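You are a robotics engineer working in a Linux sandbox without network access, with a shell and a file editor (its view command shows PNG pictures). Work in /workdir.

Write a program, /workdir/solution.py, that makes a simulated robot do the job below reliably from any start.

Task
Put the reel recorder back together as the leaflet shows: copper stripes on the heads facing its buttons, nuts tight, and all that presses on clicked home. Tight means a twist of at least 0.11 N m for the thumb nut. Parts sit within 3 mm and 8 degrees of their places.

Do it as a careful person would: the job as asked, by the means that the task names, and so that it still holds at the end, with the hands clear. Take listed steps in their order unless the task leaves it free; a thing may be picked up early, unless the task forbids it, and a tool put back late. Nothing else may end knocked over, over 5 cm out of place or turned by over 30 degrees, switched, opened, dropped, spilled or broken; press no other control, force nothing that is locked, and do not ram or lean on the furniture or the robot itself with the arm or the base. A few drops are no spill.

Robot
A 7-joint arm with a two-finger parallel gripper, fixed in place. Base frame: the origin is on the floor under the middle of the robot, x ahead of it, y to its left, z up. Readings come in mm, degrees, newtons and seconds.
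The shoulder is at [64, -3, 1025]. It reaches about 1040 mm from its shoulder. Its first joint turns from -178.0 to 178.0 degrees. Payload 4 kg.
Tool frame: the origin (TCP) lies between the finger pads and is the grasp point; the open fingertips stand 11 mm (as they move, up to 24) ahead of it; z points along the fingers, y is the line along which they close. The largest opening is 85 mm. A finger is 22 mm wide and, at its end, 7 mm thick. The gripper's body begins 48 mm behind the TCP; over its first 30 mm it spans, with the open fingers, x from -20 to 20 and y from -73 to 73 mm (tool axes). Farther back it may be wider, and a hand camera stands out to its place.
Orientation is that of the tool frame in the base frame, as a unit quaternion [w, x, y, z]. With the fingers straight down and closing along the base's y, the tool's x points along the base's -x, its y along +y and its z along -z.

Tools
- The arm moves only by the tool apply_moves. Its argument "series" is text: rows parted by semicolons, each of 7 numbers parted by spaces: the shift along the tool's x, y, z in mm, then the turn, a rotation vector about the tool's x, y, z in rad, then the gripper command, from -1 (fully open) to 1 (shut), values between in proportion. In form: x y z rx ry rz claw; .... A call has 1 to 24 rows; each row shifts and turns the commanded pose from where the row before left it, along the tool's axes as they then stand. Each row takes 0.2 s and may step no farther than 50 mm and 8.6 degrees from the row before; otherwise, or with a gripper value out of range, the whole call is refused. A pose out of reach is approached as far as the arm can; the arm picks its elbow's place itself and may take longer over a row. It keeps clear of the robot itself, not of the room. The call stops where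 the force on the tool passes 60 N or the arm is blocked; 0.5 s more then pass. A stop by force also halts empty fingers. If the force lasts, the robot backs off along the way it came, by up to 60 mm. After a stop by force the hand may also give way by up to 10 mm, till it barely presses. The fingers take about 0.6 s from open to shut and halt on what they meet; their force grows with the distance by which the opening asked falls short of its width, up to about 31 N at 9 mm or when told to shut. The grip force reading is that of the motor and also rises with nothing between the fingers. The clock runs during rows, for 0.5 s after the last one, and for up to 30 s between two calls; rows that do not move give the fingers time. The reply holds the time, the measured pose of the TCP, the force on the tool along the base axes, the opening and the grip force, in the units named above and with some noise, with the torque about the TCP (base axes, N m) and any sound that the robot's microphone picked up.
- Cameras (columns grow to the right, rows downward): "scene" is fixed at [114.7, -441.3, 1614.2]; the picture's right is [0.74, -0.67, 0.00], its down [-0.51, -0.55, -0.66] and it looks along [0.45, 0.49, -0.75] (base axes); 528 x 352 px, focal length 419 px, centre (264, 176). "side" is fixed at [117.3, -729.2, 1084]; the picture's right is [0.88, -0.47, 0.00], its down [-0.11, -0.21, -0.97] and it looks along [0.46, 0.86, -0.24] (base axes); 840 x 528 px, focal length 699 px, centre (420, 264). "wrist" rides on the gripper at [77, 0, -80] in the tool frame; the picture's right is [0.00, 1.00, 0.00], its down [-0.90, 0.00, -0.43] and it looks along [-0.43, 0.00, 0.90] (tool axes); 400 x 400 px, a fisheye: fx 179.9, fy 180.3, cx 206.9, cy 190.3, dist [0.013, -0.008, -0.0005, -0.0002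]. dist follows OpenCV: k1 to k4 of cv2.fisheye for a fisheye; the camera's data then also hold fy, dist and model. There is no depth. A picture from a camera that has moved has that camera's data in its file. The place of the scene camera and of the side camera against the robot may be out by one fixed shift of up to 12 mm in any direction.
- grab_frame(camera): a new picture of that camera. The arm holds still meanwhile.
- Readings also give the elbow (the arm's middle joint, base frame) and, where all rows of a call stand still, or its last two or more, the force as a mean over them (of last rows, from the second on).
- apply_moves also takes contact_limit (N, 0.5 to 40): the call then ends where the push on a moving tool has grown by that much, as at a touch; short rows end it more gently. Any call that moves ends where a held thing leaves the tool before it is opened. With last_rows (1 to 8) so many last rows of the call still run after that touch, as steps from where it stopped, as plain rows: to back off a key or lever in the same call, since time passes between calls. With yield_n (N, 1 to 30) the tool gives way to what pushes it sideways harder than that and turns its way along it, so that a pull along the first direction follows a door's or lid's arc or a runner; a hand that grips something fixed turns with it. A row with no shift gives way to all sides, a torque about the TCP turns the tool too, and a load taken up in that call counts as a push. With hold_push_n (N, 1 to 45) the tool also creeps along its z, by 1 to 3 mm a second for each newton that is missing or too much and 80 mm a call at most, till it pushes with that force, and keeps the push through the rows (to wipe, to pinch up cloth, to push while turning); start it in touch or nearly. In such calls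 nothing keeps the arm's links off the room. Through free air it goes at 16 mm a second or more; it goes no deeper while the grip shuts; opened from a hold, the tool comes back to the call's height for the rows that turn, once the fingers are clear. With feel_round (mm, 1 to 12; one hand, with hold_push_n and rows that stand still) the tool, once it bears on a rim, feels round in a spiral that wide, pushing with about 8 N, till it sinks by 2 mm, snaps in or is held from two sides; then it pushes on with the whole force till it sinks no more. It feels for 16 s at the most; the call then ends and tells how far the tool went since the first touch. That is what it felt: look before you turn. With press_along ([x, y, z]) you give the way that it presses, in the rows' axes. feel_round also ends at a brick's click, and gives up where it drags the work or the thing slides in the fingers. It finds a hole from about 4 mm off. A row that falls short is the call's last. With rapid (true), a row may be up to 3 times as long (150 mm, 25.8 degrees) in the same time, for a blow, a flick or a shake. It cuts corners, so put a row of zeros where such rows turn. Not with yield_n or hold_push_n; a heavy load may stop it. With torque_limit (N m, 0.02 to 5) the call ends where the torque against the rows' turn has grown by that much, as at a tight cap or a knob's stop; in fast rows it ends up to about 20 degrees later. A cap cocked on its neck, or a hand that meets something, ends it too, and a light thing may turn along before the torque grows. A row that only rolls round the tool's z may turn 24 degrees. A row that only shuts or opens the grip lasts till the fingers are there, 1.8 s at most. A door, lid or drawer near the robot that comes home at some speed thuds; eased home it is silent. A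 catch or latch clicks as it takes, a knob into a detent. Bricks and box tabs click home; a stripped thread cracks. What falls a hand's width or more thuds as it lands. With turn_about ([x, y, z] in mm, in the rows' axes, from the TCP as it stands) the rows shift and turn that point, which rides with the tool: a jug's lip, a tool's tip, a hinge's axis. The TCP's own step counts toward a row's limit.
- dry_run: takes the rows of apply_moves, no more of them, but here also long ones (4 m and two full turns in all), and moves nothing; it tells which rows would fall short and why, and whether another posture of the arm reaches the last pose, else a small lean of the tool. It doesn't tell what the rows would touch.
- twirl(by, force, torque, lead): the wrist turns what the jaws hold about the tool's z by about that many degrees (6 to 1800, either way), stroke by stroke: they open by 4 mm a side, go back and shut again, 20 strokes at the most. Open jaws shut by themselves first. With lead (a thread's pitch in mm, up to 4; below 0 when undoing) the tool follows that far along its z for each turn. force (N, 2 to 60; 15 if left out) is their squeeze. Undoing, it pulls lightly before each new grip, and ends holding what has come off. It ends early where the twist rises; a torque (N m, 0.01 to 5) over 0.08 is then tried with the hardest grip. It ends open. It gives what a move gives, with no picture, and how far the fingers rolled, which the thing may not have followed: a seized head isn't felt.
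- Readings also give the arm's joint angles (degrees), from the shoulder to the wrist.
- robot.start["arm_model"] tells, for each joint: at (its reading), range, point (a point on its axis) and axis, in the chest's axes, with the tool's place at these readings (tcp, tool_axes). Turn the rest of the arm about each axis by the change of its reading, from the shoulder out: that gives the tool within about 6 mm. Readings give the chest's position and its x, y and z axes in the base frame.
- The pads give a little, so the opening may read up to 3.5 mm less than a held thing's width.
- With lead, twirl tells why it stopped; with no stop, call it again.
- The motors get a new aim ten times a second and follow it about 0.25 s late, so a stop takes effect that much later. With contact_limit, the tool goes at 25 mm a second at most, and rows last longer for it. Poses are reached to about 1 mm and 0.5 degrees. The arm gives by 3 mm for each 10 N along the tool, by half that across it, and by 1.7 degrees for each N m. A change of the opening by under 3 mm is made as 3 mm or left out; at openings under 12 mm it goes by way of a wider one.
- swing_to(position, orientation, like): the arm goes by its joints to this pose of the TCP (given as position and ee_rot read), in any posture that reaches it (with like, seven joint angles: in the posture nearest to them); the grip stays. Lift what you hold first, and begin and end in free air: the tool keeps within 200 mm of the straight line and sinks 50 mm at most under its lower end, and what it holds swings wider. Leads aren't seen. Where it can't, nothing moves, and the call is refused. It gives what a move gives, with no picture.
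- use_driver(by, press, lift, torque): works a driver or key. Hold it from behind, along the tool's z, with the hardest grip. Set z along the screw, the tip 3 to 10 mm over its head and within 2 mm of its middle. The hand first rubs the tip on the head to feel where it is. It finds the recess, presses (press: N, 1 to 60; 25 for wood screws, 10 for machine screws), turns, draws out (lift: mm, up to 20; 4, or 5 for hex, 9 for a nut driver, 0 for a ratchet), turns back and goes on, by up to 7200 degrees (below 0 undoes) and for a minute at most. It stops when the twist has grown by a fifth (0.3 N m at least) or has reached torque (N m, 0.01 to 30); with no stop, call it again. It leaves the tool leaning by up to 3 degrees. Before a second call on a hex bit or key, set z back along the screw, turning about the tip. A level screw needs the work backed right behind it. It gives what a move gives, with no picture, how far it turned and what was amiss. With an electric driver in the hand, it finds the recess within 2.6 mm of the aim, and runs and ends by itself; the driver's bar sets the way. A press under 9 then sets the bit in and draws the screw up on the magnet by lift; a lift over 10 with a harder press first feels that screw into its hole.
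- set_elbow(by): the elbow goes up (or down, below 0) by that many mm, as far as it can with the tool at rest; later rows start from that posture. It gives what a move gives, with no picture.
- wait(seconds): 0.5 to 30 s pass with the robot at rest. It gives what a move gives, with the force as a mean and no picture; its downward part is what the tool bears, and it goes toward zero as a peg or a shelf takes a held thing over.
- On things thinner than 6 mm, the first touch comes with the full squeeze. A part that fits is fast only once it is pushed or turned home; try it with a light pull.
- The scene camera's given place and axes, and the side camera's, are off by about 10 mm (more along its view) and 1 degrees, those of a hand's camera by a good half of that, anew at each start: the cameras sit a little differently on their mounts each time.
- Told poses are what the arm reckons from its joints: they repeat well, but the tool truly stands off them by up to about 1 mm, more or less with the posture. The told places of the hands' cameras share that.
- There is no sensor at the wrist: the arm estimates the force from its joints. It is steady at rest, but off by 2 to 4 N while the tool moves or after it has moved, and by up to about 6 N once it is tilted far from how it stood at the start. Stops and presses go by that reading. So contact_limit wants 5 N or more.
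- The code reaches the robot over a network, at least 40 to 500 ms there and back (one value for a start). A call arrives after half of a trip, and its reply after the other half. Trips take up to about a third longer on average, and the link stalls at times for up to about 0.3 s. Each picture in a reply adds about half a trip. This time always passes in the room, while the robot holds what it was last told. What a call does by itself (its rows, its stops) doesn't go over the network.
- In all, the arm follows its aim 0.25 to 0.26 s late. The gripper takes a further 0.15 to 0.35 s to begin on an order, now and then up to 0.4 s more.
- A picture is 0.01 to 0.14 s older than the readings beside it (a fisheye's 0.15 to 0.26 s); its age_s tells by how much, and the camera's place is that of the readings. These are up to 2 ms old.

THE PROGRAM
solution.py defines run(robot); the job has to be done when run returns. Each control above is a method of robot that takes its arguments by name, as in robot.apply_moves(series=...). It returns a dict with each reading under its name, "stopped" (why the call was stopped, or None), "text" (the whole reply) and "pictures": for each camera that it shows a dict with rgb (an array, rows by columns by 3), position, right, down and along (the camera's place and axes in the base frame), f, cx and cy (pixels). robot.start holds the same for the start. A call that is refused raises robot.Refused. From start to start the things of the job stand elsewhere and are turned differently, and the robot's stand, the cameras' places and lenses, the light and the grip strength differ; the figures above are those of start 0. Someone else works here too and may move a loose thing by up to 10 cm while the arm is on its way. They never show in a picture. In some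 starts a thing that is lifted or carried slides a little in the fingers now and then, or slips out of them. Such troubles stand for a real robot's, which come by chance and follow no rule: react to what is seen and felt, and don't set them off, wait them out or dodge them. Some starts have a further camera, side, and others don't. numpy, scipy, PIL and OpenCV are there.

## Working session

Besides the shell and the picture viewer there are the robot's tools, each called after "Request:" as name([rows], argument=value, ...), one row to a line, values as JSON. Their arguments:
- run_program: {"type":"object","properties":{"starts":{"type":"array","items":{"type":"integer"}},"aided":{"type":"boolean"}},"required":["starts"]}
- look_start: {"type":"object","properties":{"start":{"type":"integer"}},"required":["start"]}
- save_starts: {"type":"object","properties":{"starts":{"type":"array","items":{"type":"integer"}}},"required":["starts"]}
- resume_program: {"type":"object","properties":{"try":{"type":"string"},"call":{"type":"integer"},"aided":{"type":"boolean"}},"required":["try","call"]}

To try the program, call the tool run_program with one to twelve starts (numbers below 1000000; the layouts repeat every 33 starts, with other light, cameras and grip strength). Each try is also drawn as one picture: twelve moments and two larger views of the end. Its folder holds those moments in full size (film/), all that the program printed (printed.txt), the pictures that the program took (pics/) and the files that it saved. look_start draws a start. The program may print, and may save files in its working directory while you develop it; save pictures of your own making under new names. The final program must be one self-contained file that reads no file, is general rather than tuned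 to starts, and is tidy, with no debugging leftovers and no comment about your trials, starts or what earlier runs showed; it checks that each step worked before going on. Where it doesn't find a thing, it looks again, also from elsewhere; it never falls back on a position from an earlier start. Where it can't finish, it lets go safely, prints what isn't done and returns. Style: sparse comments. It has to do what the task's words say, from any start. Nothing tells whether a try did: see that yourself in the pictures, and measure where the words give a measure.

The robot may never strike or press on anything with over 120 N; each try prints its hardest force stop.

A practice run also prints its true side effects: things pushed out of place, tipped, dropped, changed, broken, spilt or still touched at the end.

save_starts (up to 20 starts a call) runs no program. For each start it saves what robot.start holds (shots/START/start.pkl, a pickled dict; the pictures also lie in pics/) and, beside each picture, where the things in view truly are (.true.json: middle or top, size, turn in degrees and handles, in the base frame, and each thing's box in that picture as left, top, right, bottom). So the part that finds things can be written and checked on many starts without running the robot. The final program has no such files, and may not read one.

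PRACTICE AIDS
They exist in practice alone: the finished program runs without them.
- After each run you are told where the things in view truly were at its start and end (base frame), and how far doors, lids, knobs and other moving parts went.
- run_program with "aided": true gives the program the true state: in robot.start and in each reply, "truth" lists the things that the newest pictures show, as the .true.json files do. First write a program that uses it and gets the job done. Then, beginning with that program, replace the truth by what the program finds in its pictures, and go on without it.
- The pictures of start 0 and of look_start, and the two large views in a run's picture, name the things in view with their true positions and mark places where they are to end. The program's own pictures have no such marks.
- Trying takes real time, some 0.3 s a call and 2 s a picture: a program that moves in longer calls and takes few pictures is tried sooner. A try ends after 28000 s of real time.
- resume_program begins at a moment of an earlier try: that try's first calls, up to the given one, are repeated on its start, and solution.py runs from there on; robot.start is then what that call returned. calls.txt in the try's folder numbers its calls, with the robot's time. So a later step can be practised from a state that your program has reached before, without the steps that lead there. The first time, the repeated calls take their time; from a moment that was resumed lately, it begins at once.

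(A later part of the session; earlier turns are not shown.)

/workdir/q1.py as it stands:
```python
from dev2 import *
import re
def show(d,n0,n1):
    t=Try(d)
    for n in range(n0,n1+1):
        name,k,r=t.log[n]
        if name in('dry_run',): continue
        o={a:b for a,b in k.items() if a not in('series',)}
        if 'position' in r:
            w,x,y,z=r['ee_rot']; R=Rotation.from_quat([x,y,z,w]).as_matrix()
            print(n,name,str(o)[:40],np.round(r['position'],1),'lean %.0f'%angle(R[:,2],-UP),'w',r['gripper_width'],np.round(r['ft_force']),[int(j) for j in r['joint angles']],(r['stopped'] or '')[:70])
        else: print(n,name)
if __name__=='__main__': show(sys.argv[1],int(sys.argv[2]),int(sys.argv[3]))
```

```bash
cd /workdir && ls && wc -l src/*.py && python3 q1.py 026_start28 630 640; tail -40 runs/026_start28/trace.txt
```

```text
ba0.py
ba1.py
base.py
build.sh
cal0.npy
dev.py
dev2.py
ds.py
e1.py
e2.py
e3.py
e4.py
e5.py
e6.py
fits.pkl
lf.py
mem.py
pics
post.py
post2.py
pp.py
q1.py
q2.py
q3.py
refits.pkl
rep.py
runs
shots
sol.py
sol_v1.py
sol_v2.py
solution.py
src
src_bak023
src_dev
start0
surv.pkl
survey.py
survey2.py
t1.py
t10.py
t11.py
t12.py
t13.py
t14.py
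t15.py
t16.py
t17.pkl
t17.py
t18.py
t19.py
t2.py
t20.py
t21.py
t22.py
t23.py
t24.py
t25.py
t3.py
t4.py
t5.py
t6.py
t7.py
t8.py
t9.py
trace.txt
tri.py
v
vis.py
  143 src/a_head.py
  208 src/b_view.py
  161 src/c_parts.py
  143 src/d_terrain.py
  222 src/e_arm.py
  270 src/f_seeing.py
  218 src/g_grasp.py
  181 src/h_job.py
  296 src/i_job.py
 1842 total
630 grab_frame
632 apply_moves {} [333.1 547.  805. ] lean 12 w 29.6 [-1. -1. -0.] [38, 71, -61, 54, 46, 80, -83] 
633 set_elbow {'by': 300} [333.3 546.9 805.4] lean 12 w 29.6 [-1.  1.  0.] [52, 59, -14, 56, 2, 71, -61] 
634 grab_frame
636 apply_moves {} [334.5 549.6 814.9] lean 23 w 38.4 [0. 2. 0.] [67, 66, -14, 41, 29, 89, -1] stopped in row 16: the arm was blocked (hand on something outside); th
637 apply_moves {} [339.1 528.5 801.8] lean 0 w 38.4 [-1.  1. -0.] [50, 55, -24, 69, 22, 60, 3] 
638 set_elbow {'by': 300} [339.  528.6 802. ] lean 0 w 38.4 [-1.  1.  0.] [53, 54, -18, 69, 17, 59, 7] 
639 grab_frame
826 search 10 views; missing [] min match 2.38
826 == fetch knob real 3722
831   refit 1 knob p[342.8 547.3 751.7] tilt 90 yaw -179 m 1.66
836   refit 2 knob p[342.  547.9 751.7] tilt 90 yaw 180 m 2.00
840   refit 3 knob p[341.6 547.7 751.7] tilt 90 yaw 179 m 2.00
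842 !! pick Trouble stopped in row 15: the arm was blocked; the commanded pose is now the measured one
842 !! fetch Trouble stopped in row 15: the arm was blocked; the commanded pose is now the measured one
842 == fetch knob real 3750
846   refit 4 knob p[341.8 547.5 751.7] tilt 90 yaw -179 m 1.90
849   refit 5 knob p[341.8 547.6 751.7] tilt 90 yaw -179 m 2.01
851   refit 6 knob p[341.7 547.5 751.7] tilt 90 yaw 180 m 1.87
853 !! pick Trouble stopped in row 11: the arm was blocked (hand on something outside); the commanded pose is now the measured one
853 !! fetch Trouble stopped in row 11: the arm was blocked (hand on something outside); the commanded pose is now the measured one
886 search 10 views; missing [] min match 2.32
886 == fetch knob real 3802
889   refit 1 knob p[342.8 547.  751.7] tilt 90 yaw -179 m 1.60
894   refit 2 knob p[341.9 547.6 751.7] tilt 90 yaw -180 m 1.97
898   refit 3 knob p[341.5 547.6 751.7] tilt 90 yaw 179 m 2.02
900 !! pick Trouble stopped in row 15: the arm was blocked; the commanded pose is now the measured one
900 !! fetch Trouble stopped in row 15: the arm was blocked; the commanded pose is now the measured one
900 == fetch knob real 3826
903   refit 4 knob p[341.7 547.4 751.7] tilt 90 yaw -179 m 1.92
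906   refit 5 knob p[341.8 547.6 751.7] tilt 90 yaw -179 m 2.02
908   refit 6 knob p[341.7 547.5 751.7] tilt 90 yaw -180 m 1.89
910 !! pick Trouble stopped in row 11: the arm was blocked (hand on something outside); the commanded pose is now the measured one
910 !! fetch Trouble stopped in row 11: the arm was blocked (hand on something outside); the commanded pose is now the measured one
944 search 10 views; missing [] min match 2.33
944 == fetch knob real 3880
947   refit 1 knob p[342.7 547.1 751.7] tilt 90 yaw -178 m 1.61
951   refit 2 knob p[341.8 547.4 751.7] tilt 90 yaw 180 m 2.00
954   unwind [70, 37, 6, 55, -3, 86, -85] [70, 44, 19, 44, -13, 93, -56]
956   refit 3 knob p[341.5 547.5 751.7] tilt 90 yaw -179 m 2.06
958 !! pick Trouble stopped in row 16: the arm was blocked (hand on something outside); the commanded pose is now the measured one
958 !! fetch Trouble stopped in row 16: the arm was blocked (hand on something outside); the commanded pose is now the measured one
958 == fetch knob real 3905
960   refit 4 knob p[341.7 547.4 751.7] tilt 90 yaw -179 m 1.96
963   refit 5 knob p[341.7 547.6 751.7] tilt 90 yaw -179 m 2.06
965   refit 6 knob p[341.7 547.5 751.7] tilt 90 yaw -179 m 1.92
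967 !! pick Trouble stopped in row 11: the arm was blocked (hand on something outside); the commanded pose is now the measured one
967 !! fetch Trouble stopped in row 11: the arm was blocked (hand on something outside); the commanded pose is now the measured one
```

```bash
cd /workdir && cat src/a_head.py src/d_terrain.py src/e_arm.py
```

```text
"""Reassembles the reel recorder in the leaflet's order, guided by the wrist camera and by touch."""
import re
from contextlib import suppress
from dataclasses import dataclass
from functools import lru_cache, partial
from itertools import combinations, product

import cv2
import numpy as np
from scipy import ndimage
from scipy.optimize import least_squares, linear_sum_assignment
from scipy.spatial.transform import Rotation

UP = np.array([0.0, 0.0, 1.0])


class Trouble(Exception):
    """A step failed in a way that another attempt may get round."""


class NoView(Trouble):
    """The camera cannot be brought to see a place."""


class Lost(Trouble):
    """A part is no longer where it was."""

    def __init__(self, reason, place):
        super().__init__(reason)
        self.place = place


# ---------------------------------------------------------------- geometry

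def turn(axis, degrees):
    return Rotation.from_euler(axis, degrees, degrees=True).as_matrix()


def spin(vector):
    return Rotation.from_rotvec(vector).as_matrix()


def unit(v):
    v = np.asarray(v, float)
    return v / (np.linalg.norm(v, axis=-1, keepdims=True) + 1e-15)


def wrap(degrees):
    return (degrees + 180) % 360 - 180


def bearing(v):
    return np.degrees(np.arctan2(v[1], v[0]))


def angle(a, b):
    return np.degrees(np.arccos(np.clip(unit(a) @ unit(b), -1, 1)))


def level(degrees):
    return np.array([np.cos(np.radians(degrees)), np.sin(np.radians(degrees)), 0.0])


def align(a, b):
    """The smallest rotation that takes direction a to direction b."""
    return spin(unit(np.cross(a, np.add(b, (3e-7, 2e-7, 1e-7)))) * np.radians(angle(a, b)))


def hand(heading, pitch=0.0, roll=0.0):
    """Fingers down with the camera toward heading; pitch swings the fingers to the camera's side."""
    return turn('z', heading) @ np.diag([1.0, -1.0, -1.0]) @ turn('y', pitch) @ turn('x', roll)


@dataclass
class Pose:
    p: np.ndarray
    R: np.ndarray

    def __matmul__(self, other):
        if isinstance(other, Pose):
            return Pose(self.p + self.R @ other.p, self.R @ other.R)
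        return np.asarray(other, float) @ self.R.T + self.p

    @property
    def inverse(self):
        return Pose(-self.R.T @ self.p, self.R.T)

    @property
    def yaw(self):
        return bearing(self.R[:, 0])

    @property
    def tilt(self):
        return angle(self.R[:, 2], UP)

    def shifted(self, by):
        return Pose(self.p + by, self.R)


def flat(x, y, z, yaw):
    return Pose(np.array([x, y, z], float), turn('z', yaw))


# ---------------------------------------------------------------- the gripper

def tip_ahead(opening):
    return np.sqrt(57.15 ** 2 - (opening / 2 - 5.2) ** 2) - 32.5


def tube(sections, step):
    """Points on the outside of a body given by its sections (x0, x1, y0, y1, z)."""
    x0, x1, y0, y1, z = sections[0]
    points = [(x, y, z) for x in np.arange(x0, x1, step) for y in np.arange(y0, y1, step)]
    for a, b in zip(np.array(sections[:-1], float), np.array(sections[1:], float)):
        for x0, x1, y0, y1, z in np.linspace(a, b, int(abs(b - a).max() / step) + 2):
            xs = np.linspace(x0, x1, int(abs(x1 - x0) / step) + 2)
            ys = np.linspace(y0, y1, int(abs(y1 - y0) / step) + 2)
            points += [(x, y, z) for x in xs for y in (y0, y1)] + [(x, y, z) for x in (x0, x1) for y in ys]
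    return np.array(points)


@lru_cache(None)
def gripper_pieces(opening):
    """The gripper as convex point sets in the tool frame; the camera sees the first seven."""
    w, tip = opening / 2, tip_ahead(opening)
    knuckle, crank = w + 30, (54 + 0.42 * w, -66 - 0.5 * w)
    finger = [tube([(-11, 11, w, w + 7.5, tip), (-11, 11, w, w + 7.5, tip - 6)], 4),
              tube([(-11, 11, w, w + 13.5, tip - 6), (-11, 11, w, w + 13.5, tip - 36)], 4),
              tube([(-14, 14, w, w + 16, tip - 36), (-15, 15, w - 3, knuckle, tip - 43),
                    (-19, 19, 0, crank[0] + 2, crank[1])], 7)]
    return finger + [piece * [1, -1, 1] for piece in finger] + [
        tube([(-20, 20, -25, 25, -48), (-20, 20, -45, 45, -80)], 10),
        tube([(-56, 96, -20, 20, -79), (-56, 96, -20, 20, -115)], 10),
        tube([(-38, 38, -45, 45, -98), (-46, 82, -46, 46, -140), (-46, 82, -46, 46, -200),
              (-46, 46, -46, 46, -210), (-46, 46, -46, 46, -340)], 18)]


@lru_cache(None)
def gripper_points(opening):
    """Points of the fingers, and points of all the rest."""
    pieces = gripper_pieces(opening)
    return np.vstack([pieces[i] for i in (0, 1, 3, 4)]), np.vstack([pieces[i] for i in (2, 5, 6, 7, 8)])


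# ---------------------------------------------------------------- obstacles

TABLE_BOX, LEAFLET_BOX, LEAFLET_SLOPE = (-595, 595, -206, 520), (-213, 213, 0, 195), np.tan(np.radians(60))
POSTS = [(-70, 45, 4, 36), (70, 45, 4, 36), (-115, -43, 6, 25), (115, -43, 6, 25), (60, -60, 6, 25), (60, -40, 3, 18),
         (-118, -95, 3, 10), (-73, -95, 3, 10), (-12, -99, 6, 8), (26, -99, 6, 8), (-33, -50, 5, 8), (3, -50, 7, 8)]
PEDESTAL = 12.0
RAILS = [(-51, -48, -65, -35), (18, 21, -65, -35)]


def crosses(eye, rays, frame, height, box):
    """Which rays pass through a level rectangle."""
    start, along = frame.inverse @ eye, rays @ frame.R
    far = (height - start[2]) / np.minimum(along[..., 2], -1e-6)
    return inside(start[0] + far * along[..., 0], start[1] + far * along[..., 1], box) & (far > 0)


class Terrain:
    """The height of everything on the table, per millimetre of the board's frame."""
    HALF = np.array([820, 560])

    def __init__(self, board, deck, leaflet=None):
        self.board, self.deck, self.leaflet = board, deck, leaflet
        x, y = np.meshgrid(*[np.arange(-half, half + 1, dtype=np.float32) for half in self.HALF], sparse=True)

        def seen_from(frame):
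            shift = frame.inverse @ board
            return [x * a + y * b + c for a, b, c in np.c_[shift.R[:2, :2], shift.p[:2]].astype(np.float32)]

        u, v = seen_from(deck)
        self.ground = np.float32(-BOARD_HEIGHT) * ~inside(x, y, centred(BOARD_HALF))
        self.ground[inside(u, v, centred(DECK_HALF))] = DECK_HEIGHT
        self.fixed = self.ground.copy()
        for pu, pv, radius, height in POSTS:
            self.fixed[(abs(u - pu) < radius) & (abs(v - pv) < radius)] = DECK_HEIGHT + height
        for rail in RAILS:
            self.fixed[inside(u, v, rail)] = DECK_HEIGHT + 10
        if leaflet:
            across, back = seen_from(leaflet)
            stand = inside(across, back, LEAFLET_BOX, 8)
            self.fixed[stand] = (back[stand] + 8) * LEAFLET_SLOPE
        self.fixed[(abs(x) > TABLE_BOX[1] + 110) & (y > TABLE_BOX[2])] = 1000
        self.place([])

    def cells(self, points):
        local = self.board.inverse @ points
        column, row = np.moveaxis(np.clip(np.round(local[..., :2] + self.HALF), 0, 2 * self.HALF).astype(int), -1, 0)
        return (row, column), local[..., 2]

    def place(self, clouds, blanket=0):
        """Makes these point clouds the loose obstacles, and a blanket of that height over all the ground."""
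        loose = self.ground + blanket
        for cloud in clouds:
            np.maximum.at(loose, *self.cells(cloud))
        self.heights = np.maximum(self.fixed, cv2.morphologyEx(loose, cv2.MORPH_CLOSE, np.ones((5, 5), np.uint8)))
        self.widened = {}

    def gap(self, points, margin):
        """The least height of the points over whatever lies within margin; a wide one allows for unseen parts."""
        if margin not in self.widened:
            disc = cv2.getStructuringElement(cv2.MORPH_ELLIPSE, (2 * margin + 1,) * 2)
            self.widened[margin] = cv2.dilate(np.maximum(self.heights, self.ground + 20 * (margin > 10)), disc)
        cells, z = self.cells(points)
        return (z - self.widened[margin][cells]).min(-1)

    def ground_at(self, point):
        return self.board.p[2] + self.ground[self.cells(point)[0]]

    def uneven(self, point, radius):
        return np.ptp(self.ground_at(point + radius * np.array([level(a) for a in range(0, 360, 20)]))) > 0

    def settle(self, kind, places, turns, leaning):
        """Lowers parts onto the ground, and tells by how many millimetres each is from a true rest."""
        points = kind.surface(300 if leaning else 100)[0] @ turns.transpose(0, 2, 1)

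        def under(scale):
            return self.ground[self.cells(places[:, None] + points * [scale, scale, 1])[0]]

        resting, depth = (under(0.9) - points[..., 2]).max(1), -points[..., 2].min(1)
        if leaning:
            places[:, 2] = self.board.p[2] + resting
            ground = under(1.2)
            on_step = np.where(ground > ground.min(1, keepdims=True), ground - points[..., 2], -99).max(1)
            return np.maximum(np.maximum(resting - ground.min(1) - depth, resting - on_step) - 1, 0)
        places[:, 2] = self.board.p[2] + self.ground[self.cells(places)[0]] + depth
        return resting + self.board.p[2] - places[:, 2]

    def backdrop(self, eye, rays):
        """What the rays would meet with no part on the table."""
        meets = partial(crosses, eye, rays)
        behind = np.full(rays.shape[:-1], ROOM)
        behind[meets(self.board, -BOARD_HEIGHT, TABLE_BOX)] = TABLE
        for height in range(0, 200 if self.leaflet else 0, 12):
            behind[meets(self.leaflet, height, np.add(LEAFLET_BOX, (-12, 12, height / LEAFLET_SLOPE - 8, 10)))] = PRINT
        behind[meets(self.board, 0, centred(BOARD_HALF))] = BORDER
        behind[meets(self.board, 0, centred(MAT_HALF))] = MAT
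        for depth in np.linspace(0, DECK_HEIGHT, 6):
            behind[meets(self.deck, -depth, centred(DECK_HALF))] = WALL
        behind[meets(self.deck, 0, centred(PLATE_HALF))] = PLATE
        if (behind == PLATE).any():
            for box in (RED_SQUARE, GREEN_SQUARE, BLACK_SEAT, GREY_SEAT):
                behind[meets(self.deck, 0, np.add(box, (-1, 1, -1, 1)))] = PRINT
        return behind

    def tint(self, view):
        """A view's exposure and colour cast, from the surfaces of known colour."""
        rays = plan_grid(Pose(np.zeros(3), view.camera.R), (1.2, 1.2), 0.03, 1)
        behind = self.backdrop(view.camera.p, rays)
        rgb, free = view.lookup(view.camera.p + rays)
        known = (free > 0.5) & (behind < WALL)
        return np.median((tones(rgb) - BACKDROPS[behind])[known], 0) if known.sum() > 50 else np.float32([0, 0, 4.6])

    def tool_gap(self, tool, opening, margin):
        fingers, body = gripper_points(round(opening))
        low = self.gap(tool @ fingers, margin)
        return low if low < 0 else min(low, self.gap(tool @ body, max(margin, 5)) - 3)

    def shows(self, eye, point):
        """Whether neither the deck nor the leaflet stands between."""
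        cells, z = self.cells(point + (eye - point) * np.linspace(0.08, 1, 60)[:, None])
        return (z > self.fixed[cells]).all()

    def in_sight(self, eye, point):
        return self.gap(point + unit(eye - point) * np.arange(22, 130, 4.0)[:, None], 3) > 0


def paint_leaflet(x, y):
    foot = inside(x, y, (*LEAFLET_BOX[:2], 0, 45))
    return np.where(foot, 1.0, -1.0 * inside(x, y, (LEAFLET_BOX[0] - 30, LEAFLET_BOX[1] + 30, -30, 45)))


def spot_leaflet(views, terrain):
    """The frame of the leaflet's lower edge: where no view sees bare table behind the board."""
    frame = terrain.board @ flat(0, 250, -BOARD_HEIGHT, 0)
    grid = plan_grid(frame, (540, 345), 3)
    wood = np.full(grid.shape[:2], np.nan)
    for view in views:
        rgb, free = view.lookup(grid)
        blue = (tones(rgb) - terrain.tint(view))[..., 1]
        seen = (free > 0.5) & (terrain.backdrop(view.camera.p, grid - view.camera.p) == TABLE)
        wood = np.fmax(wood, np.where(seen, np.clip((-0.28 - blue) * 12, -1, 1), np.nan))
    _, x, y, yaw = match_pattern(np.nan_to_num(-wood).astype(np.float32), paint_leaflet, 255, 3, np.arange(-20, 21.0))
    return frame @ flat(x, y, 0, yaw)

# ---------------------------------------------------------------- the arm

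STILL = np.zeros(6)


class Arm:
    def __init__(self, robot):
        self.robot, self.clicked = robot, False
        self.note(robot.start)
        self.asked = self.opening
        model = robot.start['arm_model']
        points, chest = np.array(model['point']), np.array(robot.start['chest position'])
        axes = np.array(robot.start['chest axes'])
        self.shoulder = chest + np.r_[points[0, :2], points[1, 2]] @ axes
        self.upper, self.fore = np.linalg.norm(points[3] - points[1]), np.linalg.norm(points[5] - points[3])
        self.wrist = np.linalg.norm(points[5] - model['tcp'])
        self.mount = self.pose.inverse @ told_pose(robot.start['pictures']['wrist'])
        self.camera_error = np.zeros(10)

    def note(self, reply):
        w, x, y, z = reply['ee_rot']
        self.pose = Pose(np.array(reply['position'], float), Rotation.from_quat([x, y, z, w]).as_matrix())
        self.opening, self.joints = reply['gripper_width'], reply['joint angles']
        self.force, self.stopped = np.array(reply.get('mean force', reply['ft_force']), float), reply['stopped']
        for sound in re.findall('snap|pop', str(reply.get('heard', ''))):
            self.clicked = sound == 'snap'
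        return reply

    def azimuth(self, pose):
        return bearing(pose.p - pose.R[:, 2] * self.wrist - self.shoulder)

    def excess(self, pose, margin=0.0):
        """The level shift that would bring a pose within the wrist's reach."""
        to_wrist = pose.p - pose.R[:, 2] * self.wrist - self.shoulder
        radius = np.hypot(*to_wrist[:2])
        nearest, farthest = [np.sqrt(max(d * d - to_wrist[2] ** 2, 150.0 ** 2))
                             for d in (256 + margin, self.upper + self.fore - 12 - margin)]
        return unit(to_wrist * [1, 1, 0]) * (np.clip(radius, nearest, farthest) - radius)

    def reaches(self, pose, margin=0.0, winding=160):
        if self.excess(pose, margin).any():
            return False
        to_wrist = pose.p - pose.R[:, 2] * self.wrist - self.shoulder
        span, out = np.linalg.norm(to_wrist), unit(to_wrist)
        droop = np.arccos(min((span ** 2 + self.fore ** 2 - self.upper ** 2) / (2 * span * self.fore), 1))
        forearm = out * np.cos(droop) - unit(UP - out * out[2]) * np.sin(droop)
        return angle(forearm, pose.R[:, 2]) < 110 and abs(self.roll(pose)) < winding

    def roll(self, pose):
        """Roughly the last joint's angle at a pose."""
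        return wrap(bearing(align(pose.R[:, 2], -UP) @ pose.R[:, 0]) - self.azimuth(pose))

    def between(self, a, b, step=45.0):
        """Poses from a to b, turning the wrist the way that its stop allows."""
        lean_a, lean_b = [Rotation.from_matrix(align(-UP, pose.R[:, 2])).as_rotvec() for pose in (a, b)]
        from_yaw, to_yaw = bearing(spin(-lean_a) @ a.R[:, 0]), bearing(spin(-lean_b) @ b.R[:, 0])
        twist = wrap(to_yaw - from_yaw)
        if abs(twist) > 12:
            wound = self.joints[6] + wrap(self.roll(a) - self.joints[6])
            twist -= 360 * np.round((wound + twist - wrap(self.azimuth(b) - self.azimuth(a))) / 360)
        turned = np.degrees(np.linalg.norm(lean_b - lean_a)) + abs(twist)
        count = int(np.ceil(max(np.linalg.norm(b.p - a.p) / step, turned / 8, 1)))
        return [Pose(a.p + (b.p - a.p) * t, spin(lean_a + (lean_b - lean_a) * t) @ hand(from_yaw + twist * t))
                for t in np.linspace(0, 1, count + 1)[1:]]

    def series(self, rows):
        claw = float(np.clip(1 - self.asked / 42.5, -1, 1))
        return '; '.join(' '.join('%.5f' % v for v in (*row, claw)) for row in rows)

    def send(self, rows, **options):
        for i in range(0, len(rows), 24):
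            self.note(self.robot.apply_moves(series=self.series(rows[i:i + 24]), **options))
            if self.stopped:
                break

    def rows(self, poses):
        steps = [a.inverse @ b for a, b in zip([self.pose] + poses, poses)]
        return [np.r_[step.p, Rotation.from_matrix(step.R).as_rotvec()] for step in steps]

    def follow(self, poses, **options):
        way = []
        for last, pose, row in zip([self.pose] + poses, poses, self.rows(poses)):
            too_long = np.linalg.norm(row[:3]) > 49.5 or np.linalg.norm(row[3:]) > 0.149
            way += self.between(last, pose) if too_long else [pose]
        self.send(self.rows(way) + [STILL], **options)

    def manages(self, poses):
        """Whether the arm is in a plain posture from which no joint runs out along these poses."""
        if abs(self.joints[4]) > 100 or abs(self.joints[2]) > 75:
            return False
        stride = len(poses) // 24 + 1
        return 'would fall short' not in self.robot.dry_run(series=self.series(self.rows(poses[::-stride][::-1])))

    def go(self, pose, step=45.0, **options):
        self.follow(self.between(self.pose, pose, step), **options)

    def ease(self, pose, limit=10):
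        """Goes slowly, and tells whether it got there without a touch."""
        self.go(pose, 5, contact_limit=limit)
        return not self.stopped

    def rise(self, height):
        pose = self.pose.shifted(UP * max(0, height - self.pose.p[2]))
        self.go(pose.shifted(self.excess(pose)))

    def grip(self, opening):
        self.asked = opening
        self.send([STILL])

    def push_down(self, force, rows, **options):
        self.send(rows, hold_push_n=force, press_along=(-self.pose.R[2]).tolist(), **options)

    def at(self, pose):
        return np.linalg.norm(self.pose.p - pose.p) < 4 and (self.pose.R * pose.R).sum() > 2.997

    def look(self):
        picture = self.robot.grab_frame(camera='wrist')['pictures']['wrist']
        view = View(picture, self.mount, self.opening, self.camera_error)
        self.pose = view.tool
        return view

    def lift_elbow(self):
        if abs(self.joints[2]) > 22:
            with suppress(self.robot.Refused):
                self.note(self.robot.set_elbow(by=300))

    def unwind(self, pose):
        """Takes the plain elbow-up posture."""
        x, y, z, w = Rotation.from_matrix(pose.R).as_quat()
        try:
            self.note(self.robot.swing_to(position=pose.p.tolist(), orientation=[w, x, y, z],
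                                          like=[self.azimuth(pose), 10, 0, 90, 0, 70, self.roll(pose)]))
        except self.robot.Refused:
            self.go(pose)


@lru_cache(None)
def attitudes():
    """Tool orientations all round, leaning by up to 45 degrees."""
    leans = [np.eye(3)] + [spin(level(a) * np.radians(by)) for by in (12, 24, 35, 45) for a in range(0, 360, 30)]
    return np.array([lean @ hand(heading) for lean in leans for heading in range(0, 360, 20)])


class Pilot:
    """Moves the arm over the terrain."""

    def __init__(self, arm, terrain):
        self.arm, self.terrain = arm, terrain

    def headroom(self, pose, load, margin):
        gap = self.terrain.tool_gap(pose, self.arm.asked, margin)
        return gap if load is None else min(gap, self.terrain.gap(pose @ load, margin))

    def route(self, goal, load):
        """Poses that lead to the goal, rising over whatever is in the way."""
        arm, start = self.arm, self.arm.pose
        for height in np.arange(min(start.p[2], goal.p[2]), self.terrain.board.p[2] + 420, 15):
            ends = [pose.shifted(UP * max(0, height - pose.p[2])) for pose in (start, goal)]
            way = [pose.shifted(arm.excess(pose)) for pose in ends[:1] + arm.between(*ends, 45 if load is None else 30)]
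            mids = [Pose((a.p + b.p) / 2, b.R) for a, b in zip(way, way[1:])]
            away = [min(np.linalg.norm(pose.p - end.p) + 2 * angle(pose.R[:, 0], end.R[:, 0]) for end in (start, goal))
                    for pose in way + mids]
            if all(far < 15 or self.headroom(pose, load, 12 if far > 60 else 5) > min(14, far / 4)
                   for pose, far in zip(way + mids, away)):
                rise = arm.between(start, way[0], 30) + [way[0]] if height > start.p[2] + 2 else []
                fall = [way[-1]] + arm.between(way[-1], goal, 30) if np.linalg.norm(way[-1].p - goal.p) > 1 else []
                return rise + way[1:] + fall
        raise Trouble('there is no clear way')

    def travel(self, goal, load=None):
        """Goes to a pose in free air, by way of a fresh posture where the present one will not do."""
        arm, start = self.arm, self.arm.pose
        poses = self.route(goal, load)
        if len(poses) < 4 or arm.manages(poses):
            self.fly(poses)
        if not arm.at(goal):
            self.fly(self.route(self.lofty(start), load))
            if self.headroom(arm.pose, load, 12) > 80:
                arm.unwind(self.lofty(goal))
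            self.fly(self.route(goal, load))
        if not arm.at(goal):
            self.fly(self.route(self.lofty(goal), load))
            raise Trouble('the arm fell short')

    def fly(self, poses):
        self.arm.follow(poses)
        if self.arm.stopped:
            raise Trouble(self.arm.stopped)
        self.arm.lift_elbow()

    def lofty(self, pose):
        """An upright pose high over this one."""
        high = Pose(np.r_[pose.p[:2], self.terrain.board.p[2] + 280], align(pose.R[:, 2], -UP) @ pose.R)
        return high.shifted(self.arm.excess(high, 40))

    def vantages(self, point, toward, distance, views):
        """Tool poses that show a point from about that direction and distance, and not as these views do."""
        arm, R = self.arm, attitudes()
        lean = np.degrees(np.arccos(-R[:, 2, 2].clip(-1, 1)))
        swing = np.degrees(np.arccos((R[:, :, 0] @ arm.pose.R[:, 0]).clip(-1, 1)))
        rolls = abs(wrap(bearing(R[:, :, 0].T) - bearing(point - arm.shoulder)))
        options = []
        for sight, extra in product(([-0.4, 0, 0.92], [-0.05, 0, 1]), (0, 25, 55, 100)):
            back = -R @ unit(sight)
            cost = np.degrees(np.arccos((back @ unit(toward)).clip(-1, 1))) + 0.3 * lean + 0.08 * swing + 0.35 * extra
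            for view in views:
                cost += 2 * np.maximum(25 - np.degrees(np.arccos((back @ unit(view.camera.p - point)).clip(-1, 1))), 0)
            eyes = point + back * (distance + extra)
            options += zip(cost + 8 * (sight[0] > -0.2) + 0.4 * np.maximum(rolls - 90, 0), eyes, R)
        for _, eye, attitude in sorted(options, key=lambda option: option[0]):
            pose = Pose(eye - attitude @ arm.mount.p, attitude)
            if arm.reaches(pose, 6) and self.headroom(pose, None, 12) > 10 and self.terrain.in_sight(eye, point):
                yield pose

    def look_at(self, point, toward, distance, views=()):
        for _, pose in zip(range(4), self.vantages(point, toward, distance, views)):
            with suppress(Trouble):
                self.travel(pose)
                return self.arm.look()
        raise NoView('the camera cannot get there')
```

```bash
cd /workdir && cat src/g_grasp.py src/h_job.py
```

```text
# ---------------------------------------------------------------- planning grips

HUBS = {FULL_REEL: 58.0, EMPTY_REEL: 45.0}
STANDOFF, RUN_UP = 42.0, 17.0


@dataclass
class Grip:
    """held is the part in the tool's frame; goal and pitch are the tool's where the part is put."""
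    held: Pose
    width: float
    opening: float
    goal: Pose
    pitch: float

    def on(self, part):
        return part.pose @ self.held.inverse


def backed(tool, distance):
    return tool.shifted(-tool.R[:, 2] * distance)


def grip_widths(kind):
    """The headings, in the part's frame, from which the fingers can close on it, and its width there."""
    if kind in HUBS:
        return [(heading + extra, HUBS[kind]) for heading in (90, -90) for extra in (0, 15, -15)]
    if kind.round:
        return [(heading, kind.size[0]) for heading in range(0, 360, 15)]
    return [(0, kind.size[1]), (90, kind.size[0]), (180, kind.size[1]), (270, kind.size[0])]


def slacks(width):
    """How much wider than a part the fingers may come at it, the best first."""
    return (8,) if width == HUBS[FULL_REEL] else (85 - width,) if width > 70 else (14, 7)


def holding(heading, pitch, width, aside, beyond):
    """A part in the tool's frame, with the fingertips that far beyond its middle."""
    return Pose(np.array([aside, 0, tip_ahead(width) - beyond]), hand(heading, pitch).T)


def contact(kind, held, width):
    """How many millimetres of the part's height lie between the pads."""
    axis = held @ (np.linspace(0.5 - kind.half[2], kind.half[2] - 0.5, 24)[:, None] * UP)
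    return ((abs(axis[:, 0]) < 10.5) & (axis[:, 2] < tip_ahead(width))).mean() * (kind.size[2] - 1)


@lru_cache(None)
def relays(kind, heading, width, pitch):
    """Ways to hold a part at this pitch and set it down, standing if that can be: cost, place in the hand, pitch at the end."""
    settles, ends, ways = 0.45 * np.degrees(np.arctan2(kind.half[1], kind.half[2])), [], []
    for put in range(-40, 55, 10):
        left = abs(wrap(pitch - put))
        if left <= settles:
            ends.append((0.025 * abs(put) + 0.06 * left, put))
        elif abs(left - 90) <= (0 if kind.round else 20):
            ends.append((0.025 * abs(put) + 9 + 0.1 * abs(left - 90), put))
    corners = np.array([[-11, 0, tip_ahead(width)], [11, 0, tip_ahead(width)]])
    for (end, put), aside, beyond in product(sorted(ends)[:2], (0, 3, -3, 6, -6, 8, -8), np.arange(-3.5, 10, 1.5)):
        held, upward = holding(heading, pitch, width, aside, beyond), hand(0, put)[2]
        length = contact(kind, held, width)
        drop = ((held @ kind.surface(100)[0]) @ upward).min() - (corners @ upward).min() + 1
        if length > 3.2 and drop < 5:
            ways.append((end + 0.5 * max(drop, 0) + 18 / min(length, 9) + 0.12 * abs(aside), held.p, put))
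    return ways


class Planner:
    """Finds grips and places for a part that is left out of the terrain."""

    def __init__(self, arm, terrain, bad_grips):
        self.arm, self.terrain, self.bad_grips = arm, terrain, bad_grips

    def strain(self, tool):
        return 0.01 * abs(self.arm.roll(tool)) + 0.04 * max(abs(self.arm.roll(tool)) - 95, 0)

    def room(self, tool, width, extras, margin=2, winding=160):
        """The first of these extra openings with which the hand can come to a pose and close, else None."""
        gap = self.terrain.tool_gap
        if any(np.linalg.norm(tool.p - bad.p) < 4 and (tool.R * bad.R).sum() > 2.85 for bad in self.bad_grips):
            return None
        if gap(tool, width, 1) > 0.7 and all(self.arm.reaches(backed(tool, back), 0, winding) for back in (0, STANDOFF)):
            for extra in extras:
                if all(gap(backed(tool, back), width + extra, margin) > 0.7 for back in (0, 8, 20)):
                    return width + extra
        return None

    def to_seat(self, part, seat):
        """A grip from above that takes a standing part straight to its seat."""
        kind, options = part.kind, []
        pitches = (0, 7, -7, 14, -14, 21, -21) if kind in HUBS else (0,)
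        for (heading, width), pitch, short in product(grip_widths(kind), pitches, (1.3, 3.7, 6, 9)):
            held = holding(heading, pitch, width, 0, min(kind.half[2], 9) - short - 11 * np.sin(np.radians(abs(pitch))))
            tool = part.pose @ held.inverse
            if width < 70 and contact(kind, held, width) > 4 and self.arm.reaches(tool):
                cost = 0.5 * short + 0.2 * abs(pitch) + self.strain(tool) + 3 * (kind in HUBS and heading % 90 > 0)
                options.append((cost, held, width, tool, pitch))
        best = (np.inf, None)
        for cost, held, width, tool, pitch in sorted(options, key=lambda option: option[0]):
            if cost > best[0]:
                break
            opening = self.room(tool, width, slacks(width))
            goals = self.seatings(kind, seat, held, width) if opening else []
            if goals:
                cost += (opening < width + 8) + self.strain(goals[0])
                best = min(best, (cost, Grip(held, width, opening, goals[0], pitch)), key=lambda option: option[0])
        return best[1]

    def seatings(self, kind, seat, held, width):
        """The tool's poses with the part at its seat, the easiest first."""
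        def fits(yaw):
            return self.room(seat @ flat(0, 0, 0, yaw) @ held.inverse, width, (8 if kind is NUT else 4,), 1)

        yaws = np.arange(0, 360, 360 / (kind.symmetry or 24))
        if kind is NUT and not all(self.terrain.tool_gap(seat @ flat(0, 0, 0, yaw) @ held.inverse, width + 8, 1) > 0.7 for yaw in yaws):
            return []
        yaws = [yaw for yaw in yaws if fits(yaw) and (kind.symmetry != 4 or fits(yaw + 90) or fits(yaw - 90))]
        if kind in HUBS and not yaws:
            yaws = [yaw for yaw in range(0, 360, 30) if fits(yaw)]
        goals = [seat @ flat(0, 0, 0, yaw) @ held.inverse for yaw in yaws]
        return sorted(goals, key=(lambda goal: abs(self.arm.roll(goal) - 90)) if kind is NUT else self.strain)

    def clearings(self, near, radius):
        """Free places on the mat within easy reach, the best first."""
        terrain = self.terrain
        away = cv2.distanceTransform((terrain.heights == 0).astype(np.uint8), cv2.DIST_L2, 3)
        deck = cv2.distanceTransform((terrain.heights < 40).astype(np.uint8), cv2.DIST_L2, 3)
        points = plan_grid(terrain.board, MAT_HALF, 8).reshape(-1, 3)
        cells, _ = terrain.cells(points)
        out = np.linalg.norm((points - self.arm.shoulder)[:, :2], axis=1)
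        worth = (np.minimum(away[cells] - radius, 55) + 0.3 * np.minimum(deck[cells], 130)
                 - 0.25 * np.maximum(abs(out - 480) - 70, 0) - 0.04 * np.linalg.norm(points - near, axis=1))
        worth[(away[cells] < radius + 12) | (out > 690) | (out < 280)] = -np.inf
        places = []
        while len(places) < 5 and worth.max() > -np.inf:
            places.append(points[worth.argmax()])
            worth[np.linalg.norm(points - places[-1], axis=1) < 50] = -np.inf
        return places

    def put_down(self, kind, held, width, pitch, places):
        """A tool pose of that pitch which sets the part on one of these places."""
        for place in places:
            goals = []
            for heading in range(0, 360, 30):
                R = hand(heading, pitch)
                lowest = min(((held @ kind.cloud) @ R[2]).min(), (gripper_points(round(width))[0] @ R[2]).min() - 0.8)
                goals.append(Pose(place - R @ held.p * [1, 1, 0] + UP * (0.4 - lowest), R))
            lying = abs((goals[0] @ held).R[2, 2]) < 0.5
            for goal in sorted(goals, key=lambda goal: self.strain(goal) + 5 * lying * abs(
                    (goal @ held).R[:, 2] @ unit((place - self.arm.shoulder) * [1, 1, 0]))):
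                if self.room(goal, width, slacks(width)[:1]):
                    return goal
        return None

    def to_clearing(self, part):
        """A grip that moves a part to a free place, standing it up as far as one turn of the hand can."""
        kind, options = part.kind, []
        for (heading, width), pitch in product(grip_widths(kind), range(-180, 180, 10)):
            attitude = hand(heading, pitch)
            tool = Pose(part.pose.p, part.pose.R @ attitude)
            lean, askew = angle(tool.R[:, 2], -UP), abs(tool.R[2, 1])
            if lean < 52 and askew < 0.45 and self.arm.reaches(tool, -25, 181):
                base = 0.025 * lean + 4 * askew + self.strain(tool) + 2 * (width > 70 or kind in HUBS and heading % 90 > 0)
                options += [(base + cost, Pose(place, attitude.T), width, put)
                            for cost, place, put in relays(kind, 0 if kind.round else heading, width, pitch)]
        return self.cheapest(part, options)

    def out_of_corner(self, part):
        """Any grip that gets a small part into the open, whichever way it then lies."""
        options, cloud = [], part.cloud
        pitches = (*range(-40, -10, 10), *range(-12, 14, 2), *range(20, 60, 10)) if part.kind.radius < 30 else ()
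        for heading, pitch in product(range(0, 360, 15), pitches):
            R = hand(heading, pitch)
            width = np.ptp(cloud @ R[:, 1])
            for aside, over in product((0, 4, -4, 7, -7), (1.5, 4, 10)):
                tips = np.r_[part.pose.p[:2], cloud[:, 2].min() + over + 11 * abs(R[2, 0])] - level(heading) * aside
                tool = backed(Pose(tips, R), tip_ahead(width))
                across, _, ahead = ((cloud - tips) @ R).T
                share = ((abs(across) < 10.5) & (ahead < 0)).mean()
                if share > 0.25 and self.arm.reaches(tool, 0, 181):
                    cost = self.strain(tool) + 0.1 * width + 0.1 * abs(aside) - 6 * share
                    options.append((cost, tool.inverse @ part.pose, width, pitch))
        return self.cheapest(part, options)

    def stroke(self, part):
        """Where the shut hand starts and ends to push a part along the deck's wall."""
        terrain, cloud = self.terrain, part.cloud
        local = (terrain.deck.inverse @ part.pose.p)[:2]
        out = terrain.deck.R[:, :2] @ (local - np.clip(local, np.negative(DECK_HALF), DECK_HALF))
        if not 0 < np.linalg.norm(out) < 45:
            return None
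        ways = sorted([level(bearing(out) + side) for side in (90, -90)], key=lambda way: way @ (self.arm.shoulder - part.pose.p))
        for way, travel, aside in product(ways, (70, 35), (0, 6, 11, 15)):
            if any(abs(terrain.gap(cloud + unit(out) * 3 + way * travel * share, 1)) > 3 for share in (0.3, 0.6, 1, 1.4)):
                continue
            for roll, heading in product((0, 10, -10, 18, -18, 26, -26, 32, -32), (0, 180)):
                R = hand(bearing(out) + heading, 0, roll)
                tips = np.r_[part.pose.p[:2], cloud[:, 2].min() + 2.5 + 7.5 * abs(R[2, 1])] + unit(out) * aside
                start = backed(Pose(tips - way * (part.kind.radius + RUN_UP + 0.2 * abs(roll)), R), tip_ahead(0))
                poses = [start.shifted(way * by + UP * lift) for lift in (0, 30) for by in np.linspace(0, travel + RUN_UP, 5)]
                if all(self.arm.reaches(pose, 0, 170) and terrain.tool_gap(pose, 0, 1) > 0.7 for pose in poses):
                    return start, poses[4]
        return None

    def cheapest(self, part, options):
        """The best of these holds that has room, both where the part lies and at a free place."""
        places, best = self.clearings(part.pose.p, part.kind.radius), (np.inf, None)
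        for cost, held, width, put in sorted(options, key=lambda option: option[0]):
            if cost > best[0] or not places:
                break
            opening = self.room(part.pose @ held.inverse, width, slacks(width), winding=181)
            cost += 1.5 * (opening == width + 7)
            goal = self.put_down(part.kind, held, width, put, places) if opening and cost < best[0] else None
            if goal:
                best = (cost, Grip(held, width, opening, goal, put))
        return best[1]

# ---------------------------------------------------------------- the bench

OVERVIEWS = [[(400, 0, 0), (400, 150, 70), (400, -150, -70)], [(520, 0, 0), (430, 330, 50), (430, -330, -50)]]
SURVEY = [(u, -150) for u in (-420, -250, -85, 85, 250, 420)] + [(420, 90), (240, 90), (-240, 90), (-420, 90)]
WIDER_SURVEY = [(-480, -20), (-330, -40), (-380, 260), (-170, -120), (0, -130), (170, -120), (330, -40), (480, -20), (380, 260)]


class Bench:
    """What is known of the board, the deck and the parts, and the looking that keeps it true."""

    def __init__(self, arm):
        self.arm = arm
        self.loose, self.seated, self.stands, self.vanished = [], [], [], []
        self.bad_grips = []
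        self.terrain, self.surveyed = None, False

    def overview(self):
        """Finds board, deck and leaflet from high up."""
        arm, views = self.arm, []
        arm.rise(1130)
        arm.unwind(Pose(np.array([400.0, 0, 1130]), hand(0, 20)))
        for stations in OVERVIEWS:
            for x, y, heading in stations:
                arm.go(Pose(np.array([x, y, 1130.0]), hand(heading, 20)))
                views.append(arm.look())
            board = self.terrain.board if self.terrain else spot_board(views, np.array([450, 0, 749.0]))
            deck, _, agree = fit_outline(views, spot_deck(views, board), DECK_EDGES, [6, 4, 2], free_height=not self.terrain)
            if agree > 100:
                self.chart(board, deck, views)
                return views
        raise Trouble('the deck is not in sight')

    def chart(self, board, deck, views=None):
        if self.terrain:
            moved = deck @ self.terrain.deck.inverse
            for part in self.seated:
                part.pose = moved @ part.pose
        leaflet = spot_leaflet(views, Terrain(board, deck)) if views else self.terrain.leaflet
        self.terrain = Terrain(board, deck, leaflet)
        self.pilot, self.planner = Pilot(self.arm, self.terrain), Planner(self.arm, self.terrain, self.bad_grips)
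        self.update()

    def others(self, part=None):
        return [other for other in self.loose + self.seated + self.stands if other is not part]

    def covered(self, part):
        return any(other.cloud[:, 2].min() > part.pose.p[2] and
                   np.linalg.norm((other.cloud - part.pose.p)[:, :2], axis=1).min() < part.kind.radius + 2
                   for other in self.loose)

    def update(self, without=None, unknown=False):
        """Puts the parts into the terrain; with unknown, anything may lie anywhere."""
        self.terrain.place([part.cloud for part in self.others(without)], 36 if unknown else 0)

    def deck_view(self, held=()):
        """A view for the deck's edges, with the parts that may hide them blanked."""
        view = self.arm.look()
        view.hide([part.cloud for part in self.others()] + list(held))
        return view

    def take_stock(self, wanted):
        self.surveyed = False
        self.calibrate()
        self.survey(wanted)
        self.surveyed = True

    def calibrate(self):
        """Learns how the wrist camera sits from views all round the deck."""
        arm, overview, views = self.arm, self.overview(), []
        board, deck = self.terrain.board, self.terrain.deck
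        self.update(unknown=True)
        out = bearing(deck.p - arm.shoulder)
        for heading, pitch, roll in [(0, 25, 0), (0, -20, 0), (0, 0, 22), (75, 20, 0), (130, -15, 0),
                                     (-75, -15, 0), (-75, 20, 0), (0, 0, -22)]:
            R = hand(out + heading, pitch, roll)
            pose = Pose(deck.p - level(out) * 25 - R[:, 2] * 100, R)
            pose = pose.shifted(arm.excess(pose, 15))
            if self.pilot.headroom(pose, None, 12) > 10:
                with suppress(Trouble):
                    self.pilot.travel(pose)
                    views.append(self.deck_view())
        if len(views) < 4:
            raise Trouble('too few views of the deck')
        deck, error, agree = fit_outline(views, deck, DECK_EDGES, [12, 8, 5, 3, 2, 2], np.zeros(10), True)
        if agree < (40 if self.seated else 90) * len(views):
            raise Trouble('the views of the deck disagree')
        arm.camera_error = error
        for view in overview:
            view.correct(error)
        board, _, _ = fit_outline(overview, flat(*board.p[:2], deck.p[2] - DECK_HEIGHT, board.yaw), BOARD_EDGES, [6, 3])
        self.chart(board, deck, overview + views)

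    def tour(self, points, distance=185):
        views = []
        self.update(unknown=True)
        for point in points:
            with suppress(Trouble):
                views.append(self.pilot.look_at(point, UP + 0.15 * unit(self.arm.shoulder - point), distance))
        return views

    def survey(self, wanted):
        """Takes stock of all loose parts anew."""
        board = self.terrain.board
        views = self.tour([board @ (u, v, 30) for u, v in SURVEY])
        board, _, _ = fit_outline(views, board, BOARD_EDGES, [4, 2])
        self.chart(board, self.terrain.deck)
        self.loose = []
        self.search(views, wanted)
        if self.missing(wanted):
            views += self.tour([board @ (u, v, 30) for u, v in WIDER_SURVEY], 160)
            views += self.tour([self.terrain.deck @ (u, 0, 40) for u in (-80, 80)], 140)
            self.search(views, wanted)
        if not self.stands:
            self.stands = [Part(STAND, flat(*part.pose.p[:2], board.p[2] + STAND.half[2], 0))
                           for part in self.loose if part.kind in HUBS and part.pose.p[2] > board.p[2] + PEDESTAL]
        self.update()

    def missing(self, wanted):
        left = list(wanted)
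        for part in self.loose:
            with suppress(ValueError):
                left.remove(part.kind)
        return left

    def search(self, views, wanted):
        # What has vanished twice from one place was never there.
        mirages = [part for part, again in combinations(self.vanished, 2) if np.linalg.norm(part.pose.p - again.pose.p) < 10]
        self.loose += find_parts(views, self.terrain, self.missing(wanted), self.others() + mirages)
        self.update()

    def search_near(self, point, wanted):
        """Looks for missing parts round a point, then everywhere."""
        out, ground = bearing(point - self.arm.shoulder), self.terrain.ground_at(point)
        points = [np.r_[point[:2], ground + 30] + level(out + a) * 65 for a in (180, 60, -60)]
        self.search(self.tour(points, 170), wanted)
        if self.missing(wanted):
            self.survey(wanted)

    def glimpse(self, view, part):
        half = part.kind.radius + 16
        return Glimpse(view, self.terrain, part.pose.p, half, max(0.7, half / 65), self.others(part))

    def refit(self, part, view):
        """Moves a part to where its close views show it; forgets it where this new one does not."""
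        part.views = part.views[-5:] + (view,)
        glimpses = [self.glimpse(view, part) for view in part.views]
        fitted = fit_part(part.kind, glimpses, self.terrain, part.pose.p, 5)
        if fitted.match < LEAST_MATCH or match(part.kind, fitted.pose, glimpses[-1]) < -0.3:
            self.loose.remove(part)
            self.vanished.append(Part(part.kind, part.pose))
            raise Lost('the %s is no longer where it lay' % part.kind.name, part.pose.p)
        part.pose, part.match, part.sure = part.kind.like(fitted.pose, part.pose), fitted.match, fitted.sure

    def inspect(self, part):
        """Looks closely at a part, from several sides unless it plainly stands on even ground."""
        asked, doubted = [UP + 0.6 * level(bearing(part.pose.p - self.arm.shoulder) + 60)], part.pose.tilt > 1
        while len(asked) < 6:
            self.update()
            with suppress(NoView):
                self.refit(part, self.pilot.look_at(part.pose.p, asked[-1], 135 + part.kind.radius / 2, part.views))
                doubted |= part.pose.tilt > 1 or part.match < 1.2 or self.terrain.uneven(part.pose.p, part.kind.radius + 3)
                if part.sure and (len(asked) > 2 or not doubted):
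                    break
            yaw = bearing(part.pose.R[:, 2 if 45 < part.pose.tilt < 135 else 0])
            sides = [UP + 0.9 * level(yaw + aside) for aside in (0, 180, 90, 270)]
            asked.append(max(sides, key=lambda side: min(angle(side, other) for other in asked)))
        if part.kind in LOOK_ALIKES and part.views:
            self.identify(part)
        self.update(part)

    def identify(self, part):
        """Swaps the names of two look-alikes where close views show that they were mixed up."""
        doubles = [other for other in self.loose if other.kind in LOOK_ALIKES]
        glimpses = [self.glimpse(view, part) for view in part.views]
        fits = {kind: fit_part(kind, glimpses, self.terrain, part.pose.p, 5, 600) for kind in {other.kind for other in doubles}}
        best = max(fits.values(), key=lambda fitted: fitted.score)
        if best.score > 1.06 * fits[part.kind].score > 0:
            other = min((other for other in doubles if other.kind is best.kind), key=lambda other: other.match)
            other.kind, part.kind, part.pose, part.match = part.kind, best.kind, best.pose, np.inf
            raise Trouble('a %s was taken for a %s' % (part.kind.name, other.kind.name))
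```

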